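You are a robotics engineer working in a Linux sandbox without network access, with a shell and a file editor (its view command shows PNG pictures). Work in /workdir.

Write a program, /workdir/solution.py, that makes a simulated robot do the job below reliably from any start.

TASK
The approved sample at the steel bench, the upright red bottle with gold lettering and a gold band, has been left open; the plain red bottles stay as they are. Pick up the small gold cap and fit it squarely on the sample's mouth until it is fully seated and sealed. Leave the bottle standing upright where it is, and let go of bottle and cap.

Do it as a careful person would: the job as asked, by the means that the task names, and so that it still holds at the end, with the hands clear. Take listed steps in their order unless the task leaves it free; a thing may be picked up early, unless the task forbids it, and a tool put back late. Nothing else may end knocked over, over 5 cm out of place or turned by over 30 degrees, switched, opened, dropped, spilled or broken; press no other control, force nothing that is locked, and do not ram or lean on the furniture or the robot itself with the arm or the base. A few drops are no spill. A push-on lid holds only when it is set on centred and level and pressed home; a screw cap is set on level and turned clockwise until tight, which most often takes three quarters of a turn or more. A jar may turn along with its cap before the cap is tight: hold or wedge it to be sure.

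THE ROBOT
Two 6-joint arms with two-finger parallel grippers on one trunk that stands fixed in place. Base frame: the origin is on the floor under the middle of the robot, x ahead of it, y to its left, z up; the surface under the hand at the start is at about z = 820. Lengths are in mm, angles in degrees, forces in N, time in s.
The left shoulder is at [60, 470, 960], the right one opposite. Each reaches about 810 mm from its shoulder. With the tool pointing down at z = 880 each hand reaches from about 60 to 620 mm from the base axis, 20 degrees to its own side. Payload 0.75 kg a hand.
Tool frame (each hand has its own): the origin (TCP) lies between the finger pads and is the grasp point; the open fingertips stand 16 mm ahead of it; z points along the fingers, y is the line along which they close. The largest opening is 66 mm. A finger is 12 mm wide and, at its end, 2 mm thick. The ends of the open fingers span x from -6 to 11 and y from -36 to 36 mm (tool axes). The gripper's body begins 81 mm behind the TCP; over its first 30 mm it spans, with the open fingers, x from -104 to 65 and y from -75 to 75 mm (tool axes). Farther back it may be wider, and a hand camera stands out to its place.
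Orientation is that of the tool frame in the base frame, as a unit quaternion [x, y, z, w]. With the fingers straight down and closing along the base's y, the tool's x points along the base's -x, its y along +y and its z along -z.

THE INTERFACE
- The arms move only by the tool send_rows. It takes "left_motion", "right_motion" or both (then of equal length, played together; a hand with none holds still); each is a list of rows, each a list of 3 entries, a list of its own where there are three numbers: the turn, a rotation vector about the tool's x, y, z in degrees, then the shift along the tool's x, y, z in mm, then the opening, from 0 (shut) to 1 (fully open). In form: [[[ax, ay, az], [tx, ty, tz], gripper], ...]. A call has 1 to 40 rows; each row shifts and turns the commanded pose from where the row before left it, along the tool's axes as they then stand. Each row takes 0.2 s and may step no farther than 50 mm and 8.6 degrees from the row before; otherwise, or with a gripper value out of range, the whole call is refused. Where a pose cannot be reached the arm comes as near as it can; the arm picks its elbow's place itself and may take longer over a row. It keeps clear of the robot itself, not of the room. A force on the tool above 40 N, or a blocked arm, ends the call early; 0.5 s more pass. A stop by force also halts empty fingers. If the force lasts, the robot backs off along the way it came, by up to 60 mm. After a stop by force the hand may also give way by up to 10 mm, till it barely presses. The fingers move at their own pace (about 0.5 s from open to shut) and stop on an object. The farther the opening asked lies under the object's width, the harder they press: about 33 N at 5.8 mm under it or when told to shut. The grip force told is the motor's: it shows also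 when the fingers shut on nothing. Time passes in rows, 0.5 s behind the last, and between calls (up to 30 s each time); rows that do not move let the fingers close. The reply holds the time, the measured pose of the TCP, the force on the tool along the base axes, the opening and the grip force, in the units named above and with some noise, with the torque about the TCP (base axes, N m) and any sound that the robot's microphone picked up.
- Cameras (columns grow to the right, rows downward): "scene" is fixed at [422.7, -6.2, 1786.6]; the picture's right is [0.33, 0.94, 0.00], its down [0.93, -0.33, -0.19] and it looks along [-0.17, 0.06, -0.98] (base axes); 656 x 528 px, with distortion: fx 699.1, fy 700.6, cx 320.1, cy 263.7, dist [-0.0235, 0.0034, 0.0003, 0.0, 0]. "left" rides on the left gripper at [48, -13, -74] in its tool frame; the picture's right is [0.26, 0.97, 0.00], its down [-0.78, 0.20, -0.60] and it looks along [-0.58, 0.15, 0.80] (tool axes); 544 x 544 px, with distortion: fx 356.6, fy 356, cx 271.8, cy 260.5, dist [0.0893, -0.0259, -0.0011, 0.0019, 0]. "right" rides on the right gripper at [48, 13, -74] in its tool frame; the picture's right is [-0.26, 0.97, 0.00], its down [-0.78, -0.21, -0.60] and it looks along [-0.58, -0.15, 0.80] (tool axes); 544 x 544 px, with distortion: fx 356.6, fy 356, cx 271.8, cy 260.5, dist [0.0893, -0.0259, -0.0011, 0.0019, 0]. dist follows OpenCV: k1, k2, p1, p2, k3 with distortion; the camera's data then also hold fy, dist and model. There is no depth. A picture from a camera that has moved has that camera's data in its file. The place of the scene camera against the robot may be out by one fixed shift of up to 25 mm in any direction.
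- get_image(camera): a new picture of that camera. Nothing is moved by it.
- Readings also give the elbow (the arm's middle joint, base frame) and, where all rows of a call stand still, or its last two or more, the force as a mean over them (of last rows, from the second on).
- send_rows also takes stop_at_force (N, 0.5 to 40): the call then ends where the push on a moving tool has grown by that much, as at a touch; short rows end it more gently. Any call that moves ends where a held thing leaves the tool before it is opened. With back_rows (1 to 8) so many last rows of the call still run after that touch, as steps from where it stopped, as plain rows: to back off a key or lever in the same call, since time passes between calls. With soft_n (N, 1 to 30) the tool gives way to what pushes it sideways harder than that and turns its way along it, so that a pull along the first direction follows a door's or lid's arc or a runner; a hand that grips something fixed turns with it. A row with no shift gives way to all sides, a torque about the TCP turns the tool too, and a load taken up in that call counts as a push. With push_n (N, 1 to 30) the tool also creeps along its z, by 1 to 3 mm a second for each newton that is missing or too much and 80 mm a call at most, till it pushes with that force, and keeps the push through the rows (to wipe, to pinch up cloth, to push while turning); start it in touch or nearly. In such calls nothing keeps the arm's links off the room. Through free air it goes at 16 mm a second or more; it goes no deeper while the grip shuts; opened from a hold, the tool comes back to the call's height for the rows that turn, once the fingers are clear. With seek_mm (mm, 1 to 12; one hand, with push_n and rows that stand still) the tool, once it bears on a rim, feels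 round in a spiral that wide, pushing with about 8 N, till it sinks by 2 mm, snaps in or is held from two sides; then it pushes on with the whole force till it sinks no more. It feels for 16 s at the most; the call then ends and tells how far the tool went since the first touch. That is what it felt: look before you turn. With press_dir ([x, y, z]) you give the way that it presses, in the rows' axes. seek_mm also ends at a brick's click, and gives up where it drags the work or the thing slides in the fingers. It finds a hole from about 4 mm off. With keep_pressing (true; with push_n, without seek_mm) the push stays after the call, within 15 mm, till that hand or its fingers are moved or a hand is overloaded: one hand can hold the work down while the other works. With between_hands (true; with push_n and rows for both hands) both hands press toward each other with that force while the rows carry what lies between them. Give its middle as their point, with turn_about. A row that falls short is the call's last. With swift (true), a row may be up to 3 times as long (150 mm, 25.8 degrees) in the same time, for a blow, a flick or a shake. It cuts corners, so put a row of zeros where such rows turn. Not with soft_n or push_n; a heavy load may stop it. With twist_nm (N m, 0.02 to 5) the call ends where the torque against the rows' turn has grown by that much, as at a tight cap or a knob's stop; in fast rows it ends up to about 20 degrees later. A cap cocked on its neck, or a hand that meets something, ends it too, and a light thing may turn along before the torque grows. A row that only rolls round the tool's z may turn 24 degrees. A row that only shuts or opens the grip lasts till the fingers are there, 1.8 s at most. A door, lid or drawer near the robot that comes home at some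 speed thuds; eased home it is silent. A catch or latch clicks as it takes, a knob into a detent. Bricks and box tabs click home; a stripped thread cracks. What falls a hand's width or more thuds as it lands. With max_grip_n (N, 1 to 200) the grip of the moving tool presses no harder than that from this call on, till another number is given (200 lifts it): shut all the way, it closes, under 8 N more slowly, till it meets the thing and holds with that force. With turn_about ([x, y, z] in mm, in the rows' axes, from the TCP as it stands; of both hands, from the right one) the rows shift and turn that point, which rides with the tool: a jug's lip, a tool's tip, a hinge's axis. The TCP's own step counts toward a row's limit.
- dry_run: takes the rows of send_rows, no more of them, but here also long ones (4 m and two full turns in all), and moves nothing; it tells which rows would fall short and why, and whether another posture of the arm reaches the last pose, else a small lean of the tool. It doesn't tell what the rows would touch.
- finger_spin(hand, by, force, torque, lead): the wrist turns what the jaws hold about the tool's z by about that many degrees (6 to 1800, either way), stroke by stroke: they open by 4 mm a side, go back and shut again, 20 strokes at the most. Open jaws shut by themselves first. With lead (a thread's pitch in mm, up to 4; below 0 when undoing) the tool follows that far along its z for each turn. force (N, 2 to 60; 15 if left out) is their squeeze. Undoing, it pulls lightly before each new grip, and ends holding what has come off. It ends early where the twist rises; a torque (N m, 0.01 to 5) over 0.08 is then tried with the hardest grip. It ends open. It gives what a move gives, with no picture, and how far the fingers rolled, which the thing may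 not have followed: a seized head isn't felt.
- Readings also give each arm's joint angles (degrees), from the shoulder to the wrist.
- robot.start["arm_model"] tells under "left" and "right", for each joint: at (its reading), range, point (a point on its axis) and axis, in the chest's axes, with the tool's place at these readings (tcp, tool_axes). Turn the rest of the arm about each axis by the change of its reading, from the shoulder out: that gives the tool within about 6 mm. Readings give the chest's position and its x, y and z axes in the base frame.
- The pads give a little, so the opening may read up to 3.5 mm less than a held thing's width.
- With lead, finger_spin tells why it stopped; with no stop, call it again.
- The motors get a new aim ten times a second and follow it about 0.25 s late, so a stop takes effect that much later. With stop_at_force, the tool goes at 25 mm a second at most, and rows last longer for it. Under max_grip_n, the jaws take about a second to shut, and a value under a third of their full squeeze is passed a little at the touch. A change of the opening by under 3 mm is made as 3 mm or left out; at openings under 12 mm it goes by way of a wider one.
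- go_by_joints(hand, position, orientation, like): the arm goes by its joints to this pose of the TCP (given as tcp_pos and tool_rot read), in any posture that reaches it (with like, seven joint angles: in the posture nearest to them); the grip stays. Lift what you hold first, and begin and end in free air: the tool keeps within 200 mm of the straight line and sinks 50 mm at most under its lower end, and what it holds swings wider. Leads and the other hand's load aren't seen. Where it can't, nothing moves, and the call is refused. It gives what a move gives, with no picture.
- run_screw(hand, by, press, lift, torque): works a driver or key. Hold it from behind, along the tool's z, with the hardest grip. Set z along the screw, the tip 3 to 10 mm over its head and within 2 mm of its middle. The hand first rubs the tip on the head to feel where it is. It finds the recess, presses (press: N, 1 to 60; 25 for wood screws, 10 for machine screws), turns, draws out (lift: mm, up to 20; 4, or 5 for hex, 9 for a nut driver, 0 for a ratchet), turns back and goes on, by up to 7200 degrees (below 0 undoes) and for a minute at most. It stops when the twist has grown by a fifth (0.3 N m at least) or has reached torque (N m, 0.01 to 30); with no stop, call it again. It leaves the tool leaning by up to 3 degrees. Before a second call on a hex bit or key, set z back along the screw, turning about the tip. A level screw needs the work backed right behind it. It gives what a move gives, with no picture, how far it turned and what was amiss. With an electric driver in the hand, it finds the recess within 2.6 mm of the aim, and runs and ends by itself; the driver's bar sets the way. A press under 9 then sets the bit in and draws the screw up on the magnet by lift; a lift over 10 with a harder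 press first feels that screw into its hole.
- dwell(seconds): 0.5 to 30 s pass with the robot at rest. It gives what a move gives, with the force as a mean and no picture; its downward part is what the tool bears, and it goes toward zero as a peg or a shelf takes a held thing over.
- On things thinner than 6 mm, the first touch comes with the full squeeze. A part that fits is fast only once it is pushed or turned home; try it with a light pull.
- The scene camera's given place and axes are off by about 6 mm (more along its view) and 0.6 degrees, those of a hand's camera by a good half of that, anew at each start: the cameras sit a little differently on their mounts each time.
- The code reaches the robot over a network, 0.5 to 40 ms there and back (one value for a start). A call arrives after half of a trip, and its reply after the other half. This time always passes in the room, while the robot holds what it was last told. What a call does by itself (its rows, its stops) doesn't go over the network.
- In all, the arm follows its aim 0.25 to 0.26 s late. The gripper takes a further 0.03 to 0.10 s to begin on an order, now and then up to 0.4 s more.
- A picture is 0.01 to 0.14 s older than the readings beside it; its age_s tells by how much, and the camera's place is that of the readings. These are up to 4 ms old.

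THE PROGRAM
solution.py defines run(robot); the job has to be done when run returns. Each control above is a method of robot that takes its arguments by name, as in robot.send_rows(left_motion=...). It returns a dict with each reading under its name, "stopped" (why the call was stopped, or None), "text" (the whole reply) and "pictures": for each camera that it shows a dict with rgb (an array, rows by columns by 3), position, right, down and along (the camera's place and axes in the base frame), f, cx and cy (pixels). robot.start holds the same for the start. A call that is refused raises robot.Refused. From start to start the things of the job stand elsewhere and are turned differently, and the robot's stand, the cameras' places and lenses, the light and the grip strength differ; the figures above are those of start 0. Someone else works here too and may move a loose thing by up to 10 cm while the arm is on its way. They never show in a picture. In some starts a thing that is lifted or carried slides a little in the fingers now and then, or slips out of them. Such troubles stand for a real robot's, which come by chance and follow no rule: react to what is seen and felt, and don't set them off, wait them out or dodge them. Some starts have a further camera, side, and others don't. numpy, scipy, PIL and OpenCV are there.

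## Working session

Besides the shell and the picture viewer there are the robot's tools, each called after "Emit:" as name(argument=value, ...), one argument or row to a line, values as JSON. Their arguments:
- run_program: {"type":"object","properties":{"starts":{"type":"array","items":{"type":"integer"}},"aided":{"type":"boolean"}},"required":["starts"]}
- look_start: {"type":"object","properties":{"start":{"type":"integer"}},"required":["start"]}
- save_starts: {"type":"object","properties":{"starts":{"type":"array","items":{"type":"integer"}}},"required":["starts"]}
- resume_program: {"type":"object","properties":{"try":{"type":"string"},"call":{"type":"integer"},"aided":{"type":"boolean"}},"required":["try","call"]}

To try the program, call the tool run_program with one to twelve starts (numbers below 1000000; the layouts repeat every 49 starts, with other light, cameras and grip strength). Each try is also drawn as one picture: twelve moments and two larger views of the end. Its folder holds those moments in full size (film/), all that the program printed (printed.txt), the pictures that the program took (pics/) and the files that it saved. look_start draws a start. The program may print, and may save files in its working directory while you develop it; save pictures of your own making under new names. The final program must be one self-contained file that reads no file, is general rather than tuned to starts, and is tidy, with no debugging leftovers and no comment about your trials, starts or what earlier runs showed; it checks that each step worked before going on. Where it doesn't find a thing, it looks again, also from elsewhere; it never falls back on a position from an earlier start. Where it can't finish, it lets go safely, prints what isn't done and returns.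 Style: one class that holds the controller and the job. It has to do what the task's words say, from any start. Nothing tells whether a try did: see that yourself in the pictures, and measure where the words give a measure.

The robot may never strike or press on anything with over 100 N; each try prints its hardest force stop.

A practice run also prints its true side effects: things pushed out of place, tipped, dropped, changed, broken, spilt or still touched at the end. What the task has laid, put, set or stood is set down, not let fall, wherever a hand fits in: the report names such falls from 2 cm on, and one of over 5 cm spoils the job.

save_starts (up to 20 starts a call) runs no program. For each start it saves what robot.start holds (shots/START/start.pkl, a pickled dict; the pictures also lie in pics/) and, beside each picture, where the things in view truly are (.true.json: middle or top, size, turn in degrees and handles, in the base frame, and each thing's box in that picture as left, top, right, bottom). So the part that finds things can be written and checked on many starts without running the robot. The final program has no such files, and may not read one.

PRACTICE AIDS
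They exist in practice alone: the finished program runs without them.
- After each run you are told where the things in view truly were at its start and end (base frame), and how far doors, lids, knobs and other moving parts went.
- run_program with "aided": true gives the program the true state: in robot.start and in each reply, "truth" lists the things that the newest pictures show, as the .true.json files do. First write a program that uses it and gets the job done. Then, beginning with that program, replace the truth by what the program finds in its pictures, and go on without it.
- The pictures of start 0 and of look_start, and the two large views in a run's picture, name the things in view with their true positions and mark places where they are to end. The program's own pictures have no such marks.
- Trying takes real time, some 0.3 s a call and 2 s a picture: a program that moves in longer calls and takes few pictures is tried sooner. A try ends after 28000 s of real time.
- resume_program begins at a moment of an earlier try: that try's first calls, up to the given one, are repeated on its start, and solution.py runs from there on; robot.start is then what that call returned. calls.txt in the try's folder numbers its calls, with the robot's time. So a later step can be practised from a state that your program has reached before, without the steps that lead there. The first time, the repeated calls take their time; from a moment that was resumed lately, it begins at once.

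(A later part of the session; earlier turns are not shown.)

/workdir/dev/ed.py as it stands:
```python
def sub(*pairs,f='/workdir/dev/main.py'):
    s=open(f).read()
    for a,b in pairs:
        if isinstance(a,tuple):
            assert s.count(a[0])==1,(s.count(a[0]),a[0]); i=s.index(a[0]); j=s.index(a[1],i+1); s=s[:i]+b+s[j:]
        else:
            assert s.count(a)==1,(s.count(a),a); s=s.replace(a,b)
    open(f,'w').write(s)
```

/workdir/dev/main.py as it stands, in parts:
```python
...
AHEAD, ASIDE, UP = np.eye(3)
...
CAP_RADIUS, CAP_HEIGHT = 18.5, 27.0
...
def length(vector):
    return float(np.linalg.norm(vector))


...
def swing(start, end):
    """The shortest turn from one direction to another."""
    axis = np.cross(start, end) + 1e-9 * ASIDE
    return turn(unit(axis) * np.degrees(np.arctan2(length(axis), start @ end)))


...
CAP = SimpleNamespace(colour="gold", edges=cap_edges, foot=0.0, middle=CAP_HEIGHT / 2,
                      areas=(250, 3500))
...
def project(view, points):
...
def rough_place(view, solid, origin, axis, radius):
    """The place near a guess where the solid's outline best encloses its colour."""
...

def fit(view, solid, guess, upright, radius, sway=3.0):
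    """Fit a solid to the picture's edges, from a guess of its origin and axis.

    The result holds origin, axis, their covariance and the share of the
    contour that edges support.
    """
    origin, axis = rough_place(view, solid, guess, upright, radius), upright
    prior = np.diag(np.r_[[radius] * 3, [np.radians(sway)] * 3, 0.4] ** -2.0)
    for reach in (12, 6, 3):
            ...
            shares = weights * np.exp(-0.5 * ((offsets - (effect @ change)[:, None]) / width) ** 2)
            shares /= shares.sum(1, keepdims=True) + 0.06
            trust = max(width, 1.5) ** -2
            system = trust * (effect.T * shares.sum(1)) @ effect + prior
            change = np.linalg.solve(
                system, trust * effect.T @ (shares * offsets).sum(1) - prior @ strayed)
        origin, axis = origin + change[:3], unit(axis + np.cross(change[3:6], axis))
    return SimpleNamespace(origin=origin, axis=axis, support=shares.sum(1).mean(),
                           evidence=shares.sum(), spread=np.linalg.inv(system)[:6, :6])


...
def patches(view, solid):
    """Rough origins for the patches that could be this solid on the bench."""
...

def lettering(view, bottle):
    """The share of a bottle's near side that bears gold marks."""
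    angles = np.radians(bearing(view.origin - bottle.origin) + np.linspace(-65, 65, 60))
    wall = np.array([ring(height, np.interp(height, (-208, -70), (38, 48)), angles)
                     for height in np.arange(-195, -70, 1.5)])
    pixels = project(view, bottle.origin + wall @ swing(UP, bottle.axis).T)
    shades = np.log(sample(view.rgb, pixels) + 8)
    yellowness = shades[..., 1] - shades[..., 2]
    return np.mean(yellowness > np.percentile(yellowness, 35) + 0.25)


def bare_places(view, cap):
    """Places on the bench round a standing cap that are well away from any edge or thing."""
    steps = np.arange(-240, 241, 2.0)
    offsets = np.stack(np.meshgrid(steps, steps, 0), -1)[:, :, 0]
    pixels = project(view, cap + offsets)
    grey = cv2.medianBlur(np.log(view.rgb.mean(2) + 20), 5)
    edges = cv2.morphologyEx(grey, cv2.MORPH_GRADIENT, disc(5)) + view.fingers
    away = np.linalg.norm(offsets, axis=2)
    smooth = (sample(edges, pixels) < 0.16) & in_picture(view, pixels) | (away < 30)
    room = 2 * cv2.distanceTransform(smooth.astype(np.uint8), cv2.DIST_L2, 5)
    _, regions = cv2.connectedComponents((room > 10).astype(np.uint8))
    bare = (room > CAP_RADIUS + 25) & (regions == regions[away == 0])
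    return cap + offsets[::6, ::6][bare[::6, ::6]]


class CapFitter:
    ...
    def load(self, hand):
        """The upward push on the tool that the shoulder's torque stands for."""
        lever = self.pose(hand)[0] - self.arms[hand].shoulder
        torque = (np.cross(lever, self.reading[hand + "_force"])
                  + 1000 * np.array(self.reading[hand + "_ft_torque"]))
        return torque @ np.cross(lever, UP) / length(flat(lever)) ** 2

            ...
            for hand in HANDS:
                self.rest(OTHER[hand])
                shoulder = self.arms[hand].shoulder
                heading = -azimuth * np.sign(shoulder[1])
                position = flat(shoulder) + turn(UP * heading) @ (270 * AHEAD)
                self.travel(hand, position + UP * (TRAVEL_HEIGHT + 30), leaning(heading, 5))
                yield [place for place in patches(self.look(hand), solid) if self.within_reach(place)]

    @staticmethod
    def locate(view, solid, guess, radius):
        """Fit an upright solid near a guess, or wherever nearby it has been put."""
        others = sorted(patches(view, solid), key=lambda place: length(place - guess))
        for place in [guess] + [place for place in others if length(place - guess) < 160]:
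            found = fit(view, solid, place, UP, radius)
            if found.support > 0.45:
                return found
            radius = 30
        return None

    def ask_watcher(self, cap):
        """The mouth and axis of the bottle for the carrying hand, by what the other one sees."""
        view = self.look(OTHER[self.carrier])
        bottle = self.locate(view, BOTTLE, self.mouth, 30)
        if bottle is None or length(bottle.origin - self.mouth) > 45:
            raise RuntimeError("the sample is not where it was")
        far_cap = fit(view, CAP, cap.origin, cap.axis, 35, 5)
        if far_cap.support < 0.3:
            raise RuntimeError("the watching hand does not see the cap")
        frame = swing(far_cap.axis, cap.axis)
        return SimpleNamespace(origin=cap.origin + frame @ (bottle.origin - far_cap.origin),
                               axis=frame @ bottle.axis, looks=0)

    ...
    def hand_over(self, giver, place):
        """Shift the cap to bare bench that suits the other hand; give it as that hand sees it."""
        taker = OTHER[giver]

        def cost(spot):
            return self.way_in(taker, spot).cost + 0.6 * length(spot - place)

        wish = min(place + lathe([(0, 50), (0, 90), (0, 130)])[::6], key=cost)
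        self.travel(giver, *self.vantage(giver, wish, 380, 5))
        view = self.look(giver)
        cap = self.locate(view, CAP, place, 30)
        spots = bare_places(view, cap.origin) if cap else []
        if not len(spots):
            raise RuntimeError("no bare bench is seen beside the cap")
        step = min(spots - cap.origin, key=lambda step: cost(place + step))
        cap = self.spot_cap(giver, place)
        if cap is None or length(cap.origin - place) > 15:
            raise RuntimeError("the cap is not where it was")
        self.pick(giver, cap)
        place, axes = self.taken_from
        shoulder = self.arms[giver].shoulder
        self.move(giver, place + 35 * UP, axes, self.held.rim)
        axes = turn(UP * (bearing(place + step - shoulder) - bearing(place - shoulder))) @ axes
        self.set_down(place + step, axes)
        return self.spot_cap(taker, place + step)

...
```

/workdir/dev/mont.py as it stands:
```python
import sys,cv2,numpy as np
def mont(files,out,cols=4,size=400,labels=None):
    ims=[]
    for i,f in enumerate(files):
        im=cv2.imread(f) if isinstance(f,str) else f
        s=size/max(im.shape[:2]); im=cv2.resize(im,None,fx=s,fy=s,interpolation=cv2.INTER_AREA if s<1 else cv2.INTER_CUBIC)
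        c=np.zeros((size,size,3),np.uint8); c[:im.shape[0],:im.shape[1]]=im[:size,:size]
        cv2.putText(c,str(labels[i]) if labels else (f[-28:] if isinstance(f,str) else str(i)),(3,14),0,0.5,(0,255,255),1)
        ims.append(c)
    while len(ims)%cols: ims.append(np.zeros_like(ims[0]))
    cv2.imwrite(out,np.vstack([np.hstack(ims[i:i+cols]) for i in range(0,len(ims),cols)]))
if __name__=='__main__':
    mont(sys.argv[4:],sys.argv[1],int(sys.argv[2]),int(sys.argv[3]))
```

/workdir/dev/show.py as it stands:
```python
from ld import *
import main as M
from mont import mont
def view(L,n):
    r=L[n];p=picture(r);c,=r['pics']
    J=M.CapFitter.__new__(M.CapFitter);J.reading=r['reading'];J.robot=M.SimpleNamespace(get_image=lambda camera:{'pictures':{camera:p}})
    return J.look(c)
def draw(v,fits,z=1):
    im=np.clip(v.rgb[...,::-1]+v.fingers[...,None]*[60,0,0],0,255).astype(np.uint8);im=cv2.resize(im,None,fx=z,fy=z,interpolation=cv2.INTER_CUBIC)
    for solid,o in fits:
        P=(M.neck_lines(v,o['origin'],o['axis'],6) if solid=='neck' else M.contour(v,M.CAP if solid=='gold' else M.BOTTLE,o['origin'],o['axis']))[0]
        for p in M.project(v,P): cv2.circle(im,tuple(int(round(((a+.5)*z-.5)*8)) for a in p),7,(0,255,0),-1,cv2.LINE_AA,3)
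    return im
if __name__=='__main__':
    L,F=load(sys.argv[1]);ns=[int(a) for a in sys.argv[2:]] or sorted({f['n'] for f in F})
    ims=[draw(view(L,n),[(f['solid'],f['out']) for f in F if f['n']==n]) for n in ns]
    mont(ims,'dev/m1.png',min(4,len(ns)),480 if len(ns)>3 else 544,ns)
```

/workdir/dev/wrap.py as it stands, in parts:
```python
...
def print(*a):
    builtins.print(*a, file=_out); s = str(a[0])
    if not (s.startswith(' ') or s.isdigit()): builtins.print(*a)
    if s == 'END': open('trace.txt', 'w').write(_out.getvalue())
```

View /workdir/dev/m1.png

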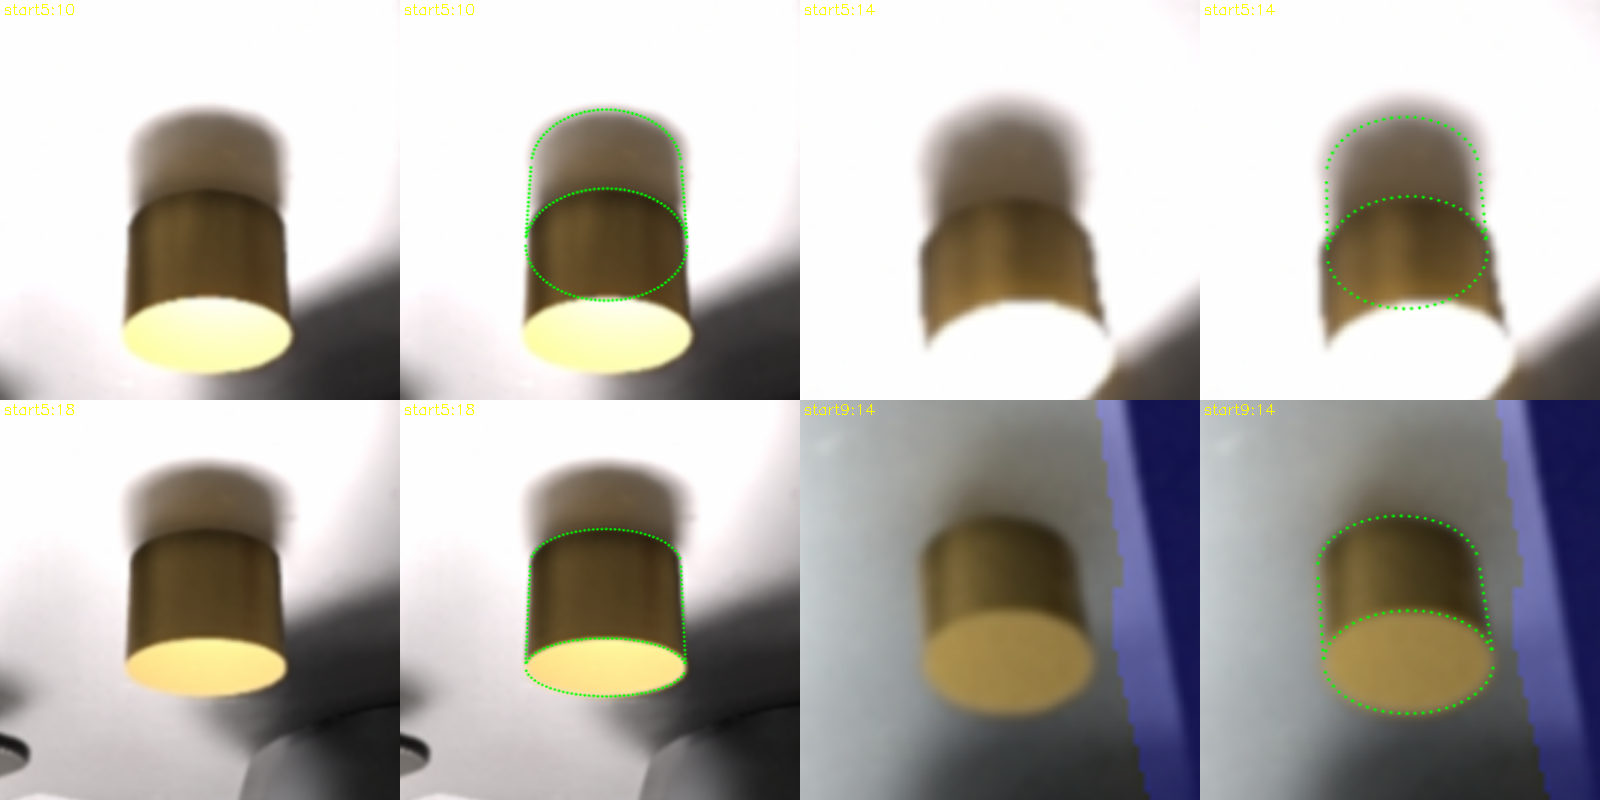

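```bash
cd /workdir; cat > dev/e.py <<'E'
from ed import sub
sub((('def fit(view, solid, guess, upright, radius, sway=3.0):','    prior = '),'''def fit(view, solid, guess, upright, radius, sway=3.0, search=True):
    """Fit a solid to the picture's edges, from a guess of its origin and axis.

    The result holds origin, axis, and the share and the number of the contour's
    points that edges support.
    """
    origin = rough_place(view, solid, guess, upright, radius) if search else guess
    axis = upright
'''),
('''                           evidence=shares.sum(), spread=np.linalg.inv(system)[:6, :6])
''','''                           evidence=shares.sum())
'''),
(('    @staticmethod\n    def locate','    def ask_watcher'),''),
('def lettering(view, bottle):','''def locate(view, solid, guess, radius):
    """Fit an upright solid near a guess, or wherever nearby it has been put.

    A cap on which a second one seems to stand is the mirror image in the bench.
    """
    others = sorted(patches(view, solid), key=lambda place: length(place - guess))
    for place in [guess] + [place for place in others if length(place - guess) < 160]:
        found = fit(view, solid, place, UP, radius)
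        if solid is CAP:
            above = fit(view, CAP, found.origin + CAP_HEIGHT * found.axis, UP, 30, search=False)
            found = above if above.support > max(0.45, 0.7 * found.support) else found
        if found.support > 0.45:
            return found
        radius = 30
    return None


def lettering(view, bottle):'''),
('''    pixels = project(view, cap + offsets)
''','''    pixels = project(view, cap.origin + offsets @ swing(UP, cap.axis).T)
'''),
('def bare_places(view, cap):\n    """Places on the bench round a standing cap that are well away from any edge or thing."""',
 'def bare_steps(view, cap):\n    """Steps from a standing cap to places on the bench well away from any edge or thing."""'),
('    return cap + offsets[::6, ::6][bare[::6, ::6]]','    return offsets[::6, ::6][bare[::6, ::6]]'),
('''        spots = bare_places(view, cap.origin) if cap else []
        if not len(spots):''','''        steps = bare_steps(view, cap) if cap else []
        if not len(steps):'''),
('min(spots - cap.origin, key','min(steps, key'),
)
s=open('/workdir/dev/main.py').read().replace('self.locate(','locate(');open('/workdir/dev/main.py','w').write(s)
E
cd dev; python3 e.py; cd ..
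cat > dev/rl.py <<'E'
from show import *
import sys
for run in sorted(sum([glob.glob('runs/'+a) for a in sys.argv[1:]],[])):
    try: L,F=load(run)
    except Exception: continue
    out=[];seen=set()
    for f in F:
        if f['solid']=='gold' and f['by']=='locate' and f['n'] not in seen and len(out)<9:
            seen.add(f['n']);v=view(L,f['n'])
            a=M.fit(v,M.CAP,f['guess'],M.UP,f['radius']);b=M.fit(v,M.CAP,a.origin+27*a.axis,M.UP,30,search=False)
            out.append('%d:z%.0f %.2f|%.2f%s'%(f['n'],a.origin[2],a.support,b.support,' z%.0f'%b.origin[2] if b.support>.35 else ''))
    print(run[5:],'  '.join(out))
E
python3 dev/rl.py '013*' '014*' '015*'
```

```text
013_start0 9:z807 0.86|0.25  11:z807 0.78|0.04  13:z809 0.70|0.03
013_start11 9:z819 0.89|0.26  11:z821 0.82|0.10  13:z821 0.81|0.08  38:z811 0.84|0.23  40:z813 0.78|0.12  42:z813 0.76|0.10
013_start15 9:z827 0.87|0.25  11:z828 0.83|0.09  13:z827 0.75|0.03
013_start26 8:z819 0.90|0.28  10:z821 0.84|0.10  12:z820 0.83|0.08
014_start10 9:z820 0.92|0.16  11:z821 0.85|0.08  13:z821 0.82|0.15
014_start12 9:z817 0.91|0.14  11:z818 0.85|0.09  13:z818 0.81|0.11
014_start13 8:z814 0.87|0.27  10:z816 0.81|0.11  12:z816 0.80|0.15
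014_start14 9:z819 0.85|0.26  11:z818 0.81|0.11  13:z818 0.78|0.16
014_start16 9:z814 0.85|0.25  11:z813 0.81|0.11  13:z815 0.78|0.04
014_start2 9:z820 0.86|0.24  11:z825 0.82|0.07  13:z825 0.76|0.08
014_start3 9:z826 0.83|0.12  11:z825 0.76|0.09  13:z824 0.73|0.03
014_start4 9:z813 0.83|0.25  11:z812 0.79|0.10  13:z813 0.74|0.07
014_start5 9:z797 0.60|0.84 z819  11:z821 0.78|0.08  13:z822 0.77|0.10  38:z821 0.91|0.23  40:z823 0.91|0.10  42:z824 0.88|0.07
014_start6 8:z809 0.91|0.26  10:z811 0.84|0.07  12:z813 0.81|0.05
014_start8 9:z824 0.84|0.24  11:z824 0.79|0.07  13:z824 0.75|0.15
014_start9 9:z826 0.88|0.14  11:z826 0.84|0.08  13:z824 0.82|0.08  39:z824 0.82|0.23  41:z822 0.75|0.11  43:z822 0.73|0.15
015_start13 9:z814 0.87|0.27  11:z816 0.81|0.09  13:z816 0.79|0.10
015_start2 10:z820 0.87|0.24  12:z825 0.82|0.10  14:z825 0.76|0.05  58:z1019 0.89|0.12  60:z1020 0.87|0.12  62:z1021 0.89|0.09
015_start5 10:z797 0.59|0.83 z819  14:z758 0.65|0.57 z810  18:z818 0.85|0.10  28:z797 0.59|0.84 z819  32:z759 0.60|0.57 z808  36:z817 0.86|0.11  46:z797 0.61|0.83 z818  50:z753 0.67|0.57 z810  54:z818 0.87|0.11
015_start9 10:z825 0.88|0.12  14:z833 0.91|0.30  18:z826 0.88|0.14  20:z825 0.84|0.08  22:z824 0.82|0.08  45:z824 0.84|0.23  48:z822 0.76|0.09  50:z822 0.73|0.14
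```

```bash
cd /workdir; cat > dev/e.py <<'E'
from ed import sub
sub(('above if above.support > max(0.45, 0.7 * found.support) else found','above if above.support > 0.45 else found'))
E
cd dev; python3 e.py; cd ..
cat > dev/bare.py <<'E'
from show import *
ims=[];labels=[]
for arg in sys.argv[1:]:
    run,n=arg.split(':');n=int(n);L,F=load('runs/'+run)
    f=[f for f in F if f['n']==n][0];v=view(L,n);c=M.locate(v,M.CAP,f['guess'],f['radius'])
    im=draw(v,[('gold',vars(c))])
    for p in M.project(v,c.origin+M.bare_steps(v,c)@M.swing(M.UP,c.axis).T): cv2.circle(im,tuple(int(a) for a in p),1,(0,0,255),-1)
    ims.append(im);labels.append(arg)
mont(ims,'dev/m1.png',min(3,len(ims)),544,labels)
E
python3 dev/bare.py 015_start5:14 015_start9:14
```

```text
(no output)
```

View /workdir/dev/m1.png

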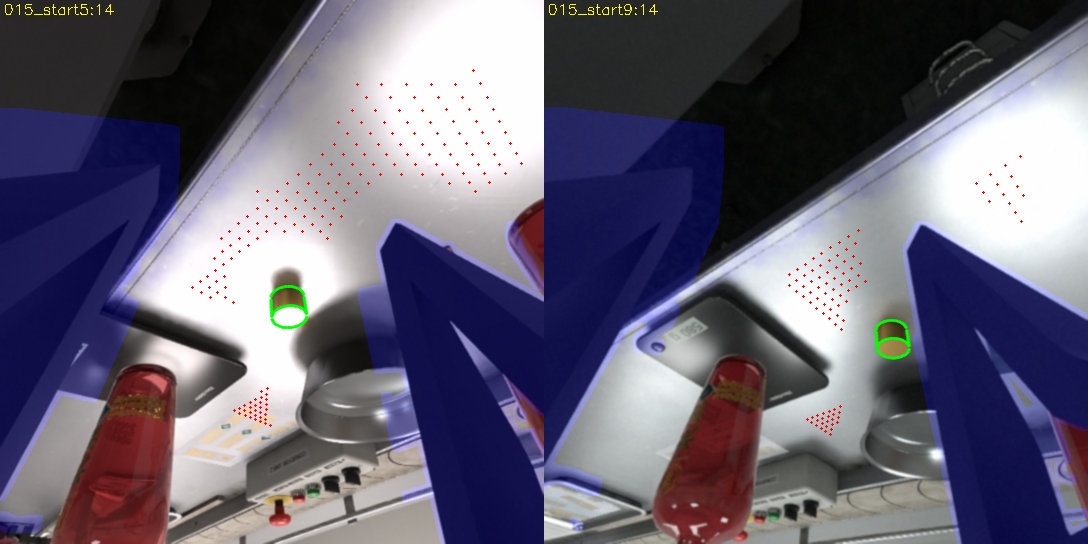

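```bash
cd /workdir; cat dev/main.py dev/wrap.py > solution.py; python3 -c "import solution"; cp dev/main.py dev/main_v16.py
```

```text
(no output)
```

Emit:
run_program(
  starts=[5,17,31,21,19,32,16,18,20,22,23,24],
  aided=true,
)

```text
start 5: the program ran to its end; ended at 110 s after 92 calls; force stops 0; side effects: none; picture: runs/016_start5/film.png
truly, at the start (base frame, mm): approved sample bottle middle [347.0, -150.0, 942.0], turned -90.0 degrees; bench scale tare button middle [251.0, -205.0, 839.0], slid to -0.0 (shut 0.0, open 2.0); bench scale middle [337.0, -150.0, 829.0], turned -90.0 degrees; plain red bottle middle [532.0, 270.0, 924.0], turned -10.0 degrees; water spray trigger middle [640.0, 635.0, 1000.0], turned to -0.0 degrees (shut 0.0, open 20.0); gold band decal middle [533.0, -255.0, 820.0], its own corners [[517.0, -180.0, 820.0], [523.0, -330.0, 820.0], [549.0, -330.0, 820.0], [543.0, -180.0, 820.0]], 100% lying open; gold bottle cap middle [407.0, 50.0, 833.0], turned -90.0 degrees; gold band decal middle [576.0, -255.0, 820.0], its own corners [[563.0, -180.0, 820.0], [563.0, -330.0, 820.0], [589.0, -330.0, 820.0], [589.0, -180.0, 820.0]], 100% lying open
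truly, at the end (base frame, mm): approved sample bottle middle [347.0, -150.0, 942.0], turned -90.0 degrees; gold bottle cap middle [347.0, -150.0, 1037.0], turned -93.0 degrees; bench scale tare button middle [251.0, -205.0, 839.0], slid to -0.0 (shut 0.0, open 2.0); bench scale middle [337.0, -150.0, 829.0], turned -90.0 degrees; plain red bottle middle [532.0, 270.0, 924.0], turned -10.0 degrees; green rubber squeegee middle [517.0, 160.0, 822.0], turned -102.0 degrees; gold band decal middle [533.0, -255.0, 820.0], its own corners [[517.0, -180.0, 820.0], [523.0, -330.0, 820.0], [549.0, -330.0, 820.0], [543.0, -180.0, 820.0]], 100% lying open
truly, parts that move: bench scale tare button slides from 0 (shut) to 2 (open) mm: -0 at the start, -0 to -0 on the way, -0 at the end; water spray trigger turns from 0 (shut) to 20 (open) degrees: -0 at the start, -0 to -0 on the way, -0 at the end; conveyor main switch turns from 0 (shut) to 90 (open) degrees: 90 at the start, 90 to 90 on the way, 90 at the end; speed dial turns from 0 (shut) to 180 (open) degrees: 90 at the start, 90 to 90 on the way, 90 at the end; green start key slides from 0 (shut) to 6 (open) mm: -0 at the start, -0 to -0 on the way, -0 at the end
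Done: the cap is seated on the sample.
END t 109.9 calls 93 snapped True dips O presses 0 TRUE rel [  0.    0.  -22.5] tilt 0 0 maxtilt 0 stops 0

start 17: the program ran to its end; ended at 115 s after 94 calls; force stops 0; side effects: none; picture: runs/016_start17/film.png
truly, at the start (base frame, mm): approved sample bottle middle [440.0, -70.0, 942.0], turned -90.0 degrees; bench scale tare button middle [344.0, -125.0, 839.0], slid to -0.0 (shut 0.0, open 2.0); bench scale middle [430.0, -70.0, 829.0], turned -90.0 degrees; gold bottle cap middle [500.0, 130.0, 833.0], turned -90.0 degrees
truly, at the end (base frame, mm): approved sample bottle middle [440.0, -70.0, 942.0], turned -91.0 degrees; gold bottle cap middle [440.0, -70.0, 1037.0], turned -112.0 degrees; bench scale tare button middle [344.0, -125.0, 839.0], slid to -0.0 (shut 0.0, open 2.0); bench scale middle [430.0, -70.0, 829.0], turned -90.0 degrees
truly, parts that move: bench scale tare button slides from 0 (shut) to 2 (open) mm: -0 at the start, -0 to -0 on the way, -0 at the end; conveyor main switch turns from 0 (shut) to 90 (open) degrees: 90 at the start, 90 to 90 on the way, 90 at the end; speed dial turns from 0 (shut) to 180 (open) degrees: 90 at the start, 90 to 90 on the way, 90 at the end; green start key slides from 0 (shut) to 6 (open) mm: -0 at the start, -0 to -0 on the way, -0 at the end; red stop key slides from 0 (shut) to 6 (open) mm: -0 at the start, -0 to -0 on the way, -0 at the end; emergency stop slides from 0 (shut) to 9 (open) mm: 0 at the start, 0 to 0 on the way, 0 at the end
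Done: the cap is seated on the sample.
END t 115.0 calls 95 snapped True dips O presses 0 TRUE rel [  0.    0.  -22.5] tilt 0 0 maxtilt 0 stops 0

start 31: the program ran to its end; ended at 117 s after 98 calls; force stops 0; side effects: none; picture: runs/016_start31/film.png
truly, at the start (base frame, mm): approved sample bottle middle [344.0, -150.0, 942.0], turned -90.0 degrees; bench scale tare button middle [248.0, -205.0, 839.0], slid to -0.0 (shut 0.0, open 2.0); bench scale middle [334.0, -150.0, 829.0], turned -90.0 degrees; plain red bottle middle [529.0, 270.0, 924.0], turned -10.0 degrees; water spray trigger middle [640.0, 635.0, 1000.0], turned to -0.0 degrees (shut 0.0, open 20.0); gold band decal middle [533.0, -255.0, 820.0], its own corners [[517.0, -181.0, 820.0], [523.0, -331.0, 820.0], [549.0, -330.0, 820.0], [543.0, -180.0, 820.0]], 100% lying open; gold bottle cap middle [404.0, 50.0, 833.0], turned -90.0 degrees; gold band decal middle [576.0, -255.0, 820.0], its own corners [[563.0, -180.0, 820.0], [563.0, -330.0, 820.0], [589.0, -330.0, 820.0], [589.0, -180.0, 820.0]], 100% lying open
truly, at the end (base frame, mm): approved sample bottle middle [344.0, -150.0, 942.0], turned -90.0 degrees; gold bottle cap middle [344.0, -150.0, 1037.0], turned -97.0 degrees; bench scale tare button middle [248.0, -205.0, 839.0], slid to -0.0 (shut 0.0, open 2.0); bench scale middle [334.0, -150.0, 829.0], turned -90.0 degrees; plain red bottle middle [529.0, 270.0, 924.0], turned -10.0 degrees; green rubber squeegee middle [514.0, 160.0, 822.0], turned -102.0 degrees; gold band decal middle [533.0, -255.0, 820.0], its own corners [[517.0, -181.0, 820.0], [523.0, -331.0, 820.0], [549.0, -330.0, 820.0], [543.0, -180.0, 820.0]], 100% lying open
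truly, parts that move: bench scale tare button slides from 0 (shut) to 2 (open) mm: -0 at the start, -0 to -0 on the way, -0 at the end; water spray trigger turns from 0 (shut) to 20 (open) degrees: -0 at the start, -0 to -0 on the way, -0 at the end; conveyor main switch turns from 0 (shut) to 90 (open) degrees: 90 at the start, 90 to 90 on the way, 90 at the end; speed dial turns from 0 (shut) to 180 (open) degrees: 90 at the start, 90 to 90 on the way, 90 at the end; green start key slides from 0 (shut) to 6 (open) mm: -0 at the start, -0 to -0 on the way, -0 at the end; red stop key slides from 0 (shut) to 6 (open) mm: -0 at the start, -0 to -0 on the way, -0 at the end; emergency stop slides from 0 (shut) to 9 (open) mm: 0 at the start, 0 to 0 on the way, 0 at the end
Done: the cap is seated on the sample.
END t 117.1 calls 99 snapped True dips O presses 0 TRUE rel [  0.    0.  -22.5] tilt 0 0 maxtilt 1 stops 0

start 21: the program ran to its end; ended at 119 s after 98 calls; force stops 0; side effects: none; picture: runs/016_start21/film.png
truly, at the start (base frame, mm): approved sample bottle middle [390.0, -134.0, 942.0], turned -90.0 degrees; bench scale tare button middle [294.0, -189.0, 839.0], slid to -0.0 (shut 0.0, open 2.0); bench scale middle [380.0, -134.0, 829.0], turned -90.0 degrees; water spray trigger middle [640.0, 585.0, 1000.0], turned to -0.0 degrees (shut 0.0, open 20.0); plain red bottle middle [575.0, 286.0, 924.0], turned -10.0 degrees; gold band decal middle [533.0, -305.0, 820.0], its own corners [[517.0, -231.0, 820.0], [523.0, -381.0, 820.0], [549.0, -380.0, 820.0], [543.0, -230.0, 820.0]], 100% lying open
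truly, at the end (base frame, mm): approved sample bottle middle [390.0, -134.0, 942.0], turned -91.0 degrees; gold bottle cap middle [390.0, -134.0, 1037.0], turned -106.0 degrees; bench scale tare button middle [294.0, -189.0, 839.0], slid to -0.0 (shut 0.0, open 2.0); bench scale middle [380.0, -134.0, 829.0], turned -90.0 degrees; plain red bottle middle [575.0, 286.0, 924.0], turned -10.0 degrees; gold band decal middle [533.0, -305.0, 820.0], its own corners [[517.0, -231.0, 820.0], [523.0, -381.0, 820.0], [549.0, -380.0, 820.0], [543.0, -230.0, 820.0]], 100% lying open
truly, parts that move: bench scale tare button slides from 0 (shut) to 2 (open) mm: -0 at the start, -0 to -0 on the way, -0 at the end; water spray trigger turns from 0 (shut) to 20 (open) degrees: -0 at the start, -0 to -0 on the way, -0 at the end; conveyor main switch turns from 0 (shut) to 90 (open) degrees: 90 at the start, 90 to 90 on the way, 90 at the end; speed dial turns from 0 (shut) to 180 (open) degrees: 90 at the start, 90 to 90 on the way, 90 at the end; green start key slides from 0 (shut) to 6 (open) mm: -0 at the start, -0 to -0 on the way, -0 at the end; red stop key slides from 0 (shut) to 6 (open) mm: -0 at the start, -0 to -0 on the way, -0 at the end; emergency stop slides from 0 (shut) to 9 (open) mm: 0 at the start, 0 to 0 on the way, 0 at the end
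Done: the cap is seated on the sample.
END t 119.1 calls 99 snapped True dips O presses 0 TRUE rel [  0.    0.  -22.5] tilt 0 0 maxtilt 0 stops 0

start 19: the program ran to its end; ended at 151 s after 122 calls; force stops 0; side effects: none; picture: runs/016_start19/film.png
truly, at the start (base frame, mm): approved sample bottle middle [440.0, -127.0, 942.0], turned -90.0 degrees; bench scale tare button middle [344.0, -182.0, 839.0], slid to -0.0 (shut 0.0, open 2.0); bench scale middle [430.0, -127.0, 829.0], turned -90.0 degrees; gold bottle cap middle [500.0, 73.0, 833.0], turned -90.0 degrees; gold band decal middle [583.0, -205.0, 820.0], its own corners [[567.0, -130.0, 820.0], [573.0, -280.0, 820.0], [599.0, -280.0, 820.0], [593.0, -130.0, 820.0]], 100% lying open
truly, at the end (base frame, mm): approved sample bottle middle [440.0, -127.0, 942.0], turned -90.0 degrees; gold bottle cap middle [440.0, -127.0, 1037.0], turned -97.0 degrees; bench scale tare button middle [344.0, -182.0, 839.0], slid to -0.0 (shut 0.0, open 2.0); bench scale middle [430.0, -127.0, 829.0], turned -90.0 degrees
truly, parts that move: bench scale tare button slides from 0 (shut) to 2 (open) mm: -0 at the start, -0 to -0 on the way, -0 at the end; conveyor main switch turns from 0 (shut) to 90 (open) degrees: 90 at the start, 90 to 90 on the way, 90 at the end; speed dial turns from 0 (shut) to 180 (open) degrees: 90 at the start, 90 to 90 on the way, 90 at the end; green start key slides from 0 (shut) to 6 (open) mm: -0 at the start, -0 to -0 on the way, -0 at the end; red stop key slides from 0 (shut) to 6 (open) mm: -0 at the start, -0 to -0 on the way, -0 at the end; emergency stop slides from 0 (shut) to 9 (open) mm: 0 at the start, 0 to 0 on the way, 0 at the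 end
Done: the cap is seated on the sample.
END t 151.1 calls 123 snapped True dips O presses 1 TRUE rel [  0.    0.  -22.5] tilt 0 0 maxtilt 1 stops 0

start 32: the program ran to its end; ended at 140 s after 113 calls; force stops 0; side effects: none; picture: runs/016_start32/film.png
truly, at the start (base frame, mm): approved sample bottle middle [407.0, -150.0, 942.0], turned -90.0 degrees; bench scale tare button middle [311.0, -205.0, 839.0], slid to -0.0 (shut 0.0, open 2.0); bench scale middle [397.0, -150.0, 829.0], turned -90.0 degrees; plain red bottle middle [592.0, 270.0, 924.0], turned -10.0 degrees
truly, at the end (base frame, mm): approved sample bottle middle [408.0, -150.0, 942.0], turned -89.0 degrees; gold bottle cap middle [408.0, -150.0, 1037.0], turned -87.0 degrees; bench scale tare button middle [311.0, -205.0, 839.0], slid to -0.0 (shut 0.0, open 2.0); bench scale middle [397.0, -150.0, 829.0], turned -90.0 degrees; plain red bottle middle [592.0, 270.0, 924.0], turned -10.0 degrees
truly, parts that move: bench scale tare button slides from 0 (shut) to 2 (open) mm: -0 at the start, -0 to -0 on the way, -0 at the end; conveyor main switch turns from 0 (shut) to 90 (open) degrees: 90 at the start, 90 to 90 on the way, 90 at the end; speed dial turns from 0 (shut) to 180 (open) degrees: 90 at the start, 90 to 90 on the way, 90 at the end; green start key slides from 0 (shut) to 6 (open) mm: -0 at the start, -0 to -0 on the way, -0 at the end; red stop key slides from 0 (shut) to 6 (open) mm: -0 at the start, -0 to -0 on the way, -0 at the end; emergency stop slides from 0 (shut) to 9 (open) mm: 0 at the start, 0 to 0 on the way, 0 at the end
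Done: the cap is seated on the sample.
END t 139.8 calls 114 snapped True dips xO presses 0 TRUE rel [  0.    0.  -22.5] tilt 0 0 maxtilt 1 stops 0

start 16: the program ran to its end; ended at 82 s after 66 calls; force stops 0; side effects: none; picture: runs/016_start16/film.png
truly, at the start (base frame, mm): approved sample bottle middle [350.0, -100.0, 942.0], turned -90.0 degrees; bench scale tare button middle [254.0, -155.0, 839.0], slid to -0.0 (shut 0.0, open 2.0); gold bottle cap middle [410.0, 100.0, 833.0], turned -90.0 degrees; bench scale middle [340.0, -100.0, 829.0], turned -90.0 degrees; gold band decal middle [533.0, -205.0, 820.0], its own corners [[517.0, -131.0, 820.0], [523.0, -281.0, 820.0], [549.0, -280.0, 820.0], [543.0, -130.0, 820.0]], 100% lying open; plain red bottle middle [535.0, 320.0, 924.0], turned -10.0 degrees; green rubber squeegee middle [520.0, 210.0, 822.0], turned -102.0 degrees; steel water bowl middle [595.0, 50.0, 850.0], turned -90.0 degrees
truly, at the end (base frame, mm): approved sample bottle middle [350.0, -100.0, 942.0], turned -90.0 degrees; gold bottle cap middle [350.0, -100.0, 1037.0], turned -113.0 degrees; bench scale tare button middle [254.0, -155.0, 839.0], slid to -0.0 (shut 0.0, open 2.0); bench scale middle [340.0, -100.0, 829.0], turned -90.0 degrees; plain red bottle middle [535.0, 320.0, 924.0], turned -10.0 degrees; green rubber squeegee middle [520.0, 210.0, 822.0], turned -102.0 degrees; gold band decal middle [533.0, -205.0, 820.0], its own corners [[517.0, -131.0, 820.0], [523.0, -281.0, 820.0], [549.0, -280.0, 820.0], [543.0, -130.0, 820.0]], 100% lying open
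truly, parts that move: bench scale tare button slides from 0 (shut) to 2 (open) mm: -0 at the start, -0 to -0 on the way, -0 at the end; conveyor main switch turns from 0 (shut) to 90 (open) degrees: 90 at the start, 90 to 90 on the way, 90 at the end; speed dial turns from 0 (shut) to 180 (open) degrees: 90 at the start, 90 to 90 on the way, 90 at the end; green start key slides from 0 (shut) to 6 (open) mm: -0 at the start, -0 to -0 on the way, -0 at the end; red stop key slides from 0 (shut) to 6 (open) mm: -0 at the start, -0 to -0 on the way, -0 at the end; emergency stop slides from 0 (shut) to 9 (open) mm: 0 at the start, 0 to 0 on the way, 0 at the end
Done: the cap is seated on the sample.
END t 82.3 calls 67 snapped True dips O presses 0 TRUE rel [  0.    0.  -22.5] tilt 0 0 maxtilt 1 stops 0

start 18: the program ran to its end; ended at 69 s after 56 calls; force stops 0; side effects: none; picture: runs/016_start18/film.png
truly, at the start (base frame, mm): approved sample bottle middle [390.0, -85.0, 942.0], turned -90.0 degrees; bench scale tare button middle [294.0, -140.0, 839.0], slid to -0.0 (shut 0.0, open 2.0); bench scale middle [380.0, -85.0, 829.0], turned -90.0 degrees; gold bottle cap middle [450.0, 115.0, 833.0], turned -90.0 degrees; gold band decal middle [533.0, -255.0, 820.0], its own corners [[517.0, -180.0, 820.0], [523.0, -330.0, 820.0], [549.0, -330.0, 820.0], [543.0, -180.0, 820.0]], 100% lying open; gold band decal middle [576.0, -255.0, 820.0], its own corners [[563.0, -180.0, 820.0], [563.0, -330.0, 820.0], [589.0, -330.0, 820.0], [589.0, -180.0, 820.0]], 100% lying open; film with spare decals middle [578.0, -285.0, 820.0], its own corners [[511.0, -165.0, 820.0], [510.0, -405.0, 820.0], [645.0, -405.0, 820.0], [646.0, -165.0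, 820.0]], 100% lying open; plain red bottle middle [575.0, 335.0, 924.0], turned -10.0 degrees
truly, at the end (base frame, mm): approved sample bottle middle [390.0, -85.0, 942.0], turned -90.0 degrees; gold bottle cap middle [390.0, -85.0, 1037.0], turned -107.0 degrees; bench scale tare button middle [294.0, -140.0, 839.0], slid to -0.0 (shut 0.0, open 2.0); bench scale middle [380.0, -85.0, 829.0], turned -90.0 degrees; plain red bottle middle [575.0, 335.0, 924.0], turned -10.0 degrees; gold band decal middle [533.0, -255.0, 820.0], its own corners [[517.0, -180.0, 820.0], [523.0, -330.0, 820.0], [549.0, -330.0, 820.0], [543.0, -180.0, 820.0]], 100% lying open
truly, parts that move: bench scale tare button slides from 0 (shut) to 2 (open) mm: -0 at the start, -0 to -0 on the way, -0 at the end; conveyor main switch turns from 0 (shut) to 90 (open) degrees: 90 at the start, 90 to 90 on the way, 90 at the end; speed dial turns from 0 (shut) to 180 (open) degrees: 90 at the start, 90 to 90 on the way, 90 at the end; green start key slides from 0 (shut) to 6 (open) mm: -0 at the start, -0 to -0 on the way, -0 at the end; red stop key slides from 0 (shut) to 6 (open) mm: -0 at the start, -0 to -0 on the way, -0 at the end; emergency stop slides from 0 (shut) to 9 (open) mm: 0 at the start, 0 to 0 on the way, 0 at the end
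Done: the cap is seated on the sample.
END t 68.8 calls 57 snapped True dips O presses 0 TRUE rel [  0.    0.  -22.5] tilt 0 0 maxtilt 0 stops 0

start 20: the program ran to its end; ended at 173 s after 136 calls; force stops 0; side effects: none; picture: runs/016_start20/film.png
truly, at the start (base frame, mm): approved sample bottle middle [390.0, -54.0, 942.0], turned -90.0 degrees; bench scale tare button middle [294.0, -109.0, 839.0], slid to -0.0 (shut 0.0, open 2.0); bench scale middle [380.0, -54.0, 829.0], turned -90.0 degrees; gold bottle cap middle [450.0, 146.0, 833.0], turned -90.0 degrees
truly, at the end (base frame, mm): approved sample bottle middle [390.0, -53.0, 942.0], turned -89.0 degrees; gold bottle cap middle [390.0, -53.0, 1037.0], turned -100.0 degrees; bench scale tare button middle [294.0, -109.0, 839.0], slid to -0.0 (shut 0.0, open 2.0); bench scale middle [380.0, -54.0, 829.0], turned -90.0 degrees; plain red bottle middle [575.0, 366.0, 924.0], turned -10.0 degrees; gold band decal middle [533.0, -305.0, 820.0], its own corners [[517.0, -231.0, 820.0], [523.0, -381.0, 820.0], [549.0, -380.0, 820.0], [543.0, -230.0, 820.0]], 100% lying open
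truly, parts that move: bench scale tare button slides from 0 (shut) to 2 (open) mm: -0 at the start, -0 to -0 on the way, -0 at the end; conveyor main switch turns from 0 (shut) to 90 (open) degrees: 90 at the start, 90 to 90 on the way, 90 at the end; speed dial turns from 0 (shut) to 180 (open) degrees: 90 at the start, 90 to 90 on the way, 90 at the end; green start key slides from 0 (shut) to 6 (open) mm: -0 at the start, -0 to -0 on the way, -0 at the end
Setback: the cap has tipped in the fingers
Done: the cap is seated on the sample.
END t 173.1 calls 137 snapped True dips xO presses 1 TRUE rel [  0.    0.  -22.5] tilt 0 0 maxtilt 1 stops 0

start 22: the program ran to its end; ended at 73 s after 59 calls; force stops 0; side effects: none; picture: runs/016_start22/film.png
truly, at the start (base frame, mm): approved sample bottle middle [390.0, -21.0, 942.0], turned -90.0 degrees; bench scale tare button middle [294.0, -76.0, 839.0], slid to -0.0 (shut 0.0, open 2.0); bench scale middle [380.0, -21.0, 829.0], turned -90.0 degrees; gold bottle cap middle [450.0, 179.0, 833.0], turned -90.0 degrees; plain red bottle middle [575.0, 399.0, 924.0], turned -10.0 degrees; green rubber squeegee middle [560.0, 289.0, 822.0], turned -102.0 degrees
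truly, at the end (base frame, mm): approved sample bottle middle [390.0, -21.0, 942.0], turned -90.0 degrees; gold bottle cap middle [390.0, -21.0, 1037.0], turned -107.0 degrees; bench scale tare button middle [294.0, -76.0, 839.0], slid to -0.0 (shut 0.0, open 2.0); bench scale middle [380.0, -21.0, 829.0], turned -90.0 degrees; plain red bottle middle [575.0, 399.0, 924.0], turned -10.0 degrees; gold band decal middle [533.0, -255.0, 820.0], its own corners [[517.0, -181.0, 820.0], [523.0, -331.0, 820.0], [549.0, -330.0, 820.0], [543.0, -180.0, 820.0]], 100% lying open
truly, parts that move: bench scale tare button slides from 0 (shut) to 2 (open) mm: -0 at the start, -0 to -0 on the way, -0 at the end; conveyor main switch turns from 0 (shut) to 90 (open) degrees: 90 at the start, 90 to 90 on the way, 90 at the end; speed dial turns from 0 (shut) to 180 (open) degrees: 90 at the start, 90 to 90 on the way, 90 at the end
Done: the cap is seated on the sample.
END t 73.4 calls 60 snapped True dips O presses 0 TRUE rel [  0.    0.  -22.5] tilt 0 0 maxtilt 0 stops 0

start 23: the program ran to its end; ended at 75 s after 60 calls; force stops 0; side effects: none; picture: runs/016_start23/film.png
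truly, at the start (base frame, mm): approved sample bottle middle [354.0, -100.0, 942.0], turned -90.0 degrees; bench scale tare button middle [258.0, -155.0, 839.0], slid to -0.0 (shut 0.0, open 2.0); bench scale middle [344.0, -100.0, 829.0], turned -90.0 degrees; gold bottle cap middle [414.0, 100.0, 833.0], turned -90.0 degrees; plain red bottle middle [539.0, 320.0, 924.0], turned -10.0 degrees; green rubber squeegee middle [524.0, 210.0, 822.0], turned -102.0 degrees; gold band decal middle [533.0, -205.0, 820.0], its own corners [[517.0, -130.0, 820.0], [523.0, -280.0, 820.0], [549.0, -280.0, 820.0], [543.0, -130.0, 820.0]], 100% lying open
truly, at the end (base frame, mm): approved sample bottle middle [354.0, -100.0, 942.0], turned -90.0 degrees; gold bottle cap middle [354.0, -100.0, 1037.0], turned -104.0 degrees; bench scale tare button middle [258.0, -155.0, 839.0], slid to -0.0 (shut 0.0, open 2.0); bench scale middle [344.0, -100.0, 829.0], turned -90.0 degrees; plain red bottle middle [539.0, 320.0, 924.0], turned -10.0 degrees; green rubber squeegee middle [524.0, 210.0, 822.0], turned -102.0 degrees; gold band decal middle [533.0, -205.0, 820.0], its own corners [[517.0, -130.0, 820.0], [523.0, -280.0, 820.0], [549.0, -280.0, 820.0], [543.0, -130.0, 820.0]], 100% lying open
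truly, parts that move: bench scale tare button slides from 0 (shut) to 2 (open) mm: -0 at the start, -0 to -0 on the way, -0 at the end; conveyor main switch turns from 0 (shut) to 90 (open) degrees: 90 at the start, 90 to 90 on the way, 90 at the end; speed dial turns from 0 (shut) to 180 (open) degrees: 90 at the start, 90 to 90 on the way, 90 at the end; green start key slides from 0 (shut) to 6 (open) mm: -0 at the start, -0 to -0 on the way, -0 at the end; red stop key slides from 0 (shut) to 6 (open) mm: -0 at the start, -0 to -0 on the way, -0 at the end; emergency stop slides from 0 (shut) to 9 (open) mm: 0 at the start, 0 to 0 on the way, 0 at the end
Done: the cap is seated on the sample.
END t 74.9 calls 61 snapped True dips O presses 0 TRUE rel [  0.    0.  -22.5] tilt 0 0 maxtilt 0 stops 0

start 24: the program ran to its end; ended at 73 s after 59 calls; force stops 0; side effects: none; picture: runs/016_start24/film.png
truly, at the start (base frame, mm): approved sample bottle middle [390.0, -73.0, 942.0], turned -90.0 degrees; bench scale tare button middle [294.0, -128.0, 839.0], slid to -0.0 (shut 0.0, open 2.0); bench scale middle [380.0, -73.0, 829.0], turned -90.0 degrees; gold bottle cap middle [450.0, 127.0, 833.0], turned -90.0 degrees
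truly, at the end (base frame, mm): approved sample bottle middle [390.0, -73.0, 942.0], turned -90.0 degrees; gold bottle cap middle [390.0, -73.0, 1037.0], turned -109.0 degrees; bench scale tare button middle [294.0, -128.0, 839.0], slid to -0.0 (shut 0.0, open 2.0); bench scale middle [380.0, -73.0, 829.0], turned -90.0 degrees; plain red bottle middle [575.0, 347.0, 924.0], turned -10.0 degrees; gold band decal middle [533.0, -305.0, 820.0], its own corners [[517.0, -231.0, 820.0], [523.0, -381.0, 820.0], [549.0, -380.0, 820.0], [543.0, -230.0, 820.0]], 100% lying open
truly, parts that move: bench scale tare button slides from 0 (shut) to 2 (open) mm: -0 at the start, -0 to -0 on the way, -0 at the end; conveyor main switch turns from 0 (shut) to 90 (open) degrees: 90 at the start, 90 to 90 on the way, 90 at the end; speed dial turns from 0 (shut) to 180 (open) degrees: 90 at the start, 90 to 90 on the way, 90 at the end; green start key slides from 0 (shut) to 6 (open) mm: -0 at the start, -0 to -0 on the way, -0 at the end; red stop key slides from 0 (shut) to 6 (open) mm: -0 at the start, -0 to -0 on the way, -0 at the end
Done: the cap is seated on the sample.
END t 73.0 calls 60 snapped True dips O presses 0 TRUE rel [  0.    0.  -22.5] tilt 0 0 maxtilt 1 stops 0
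```

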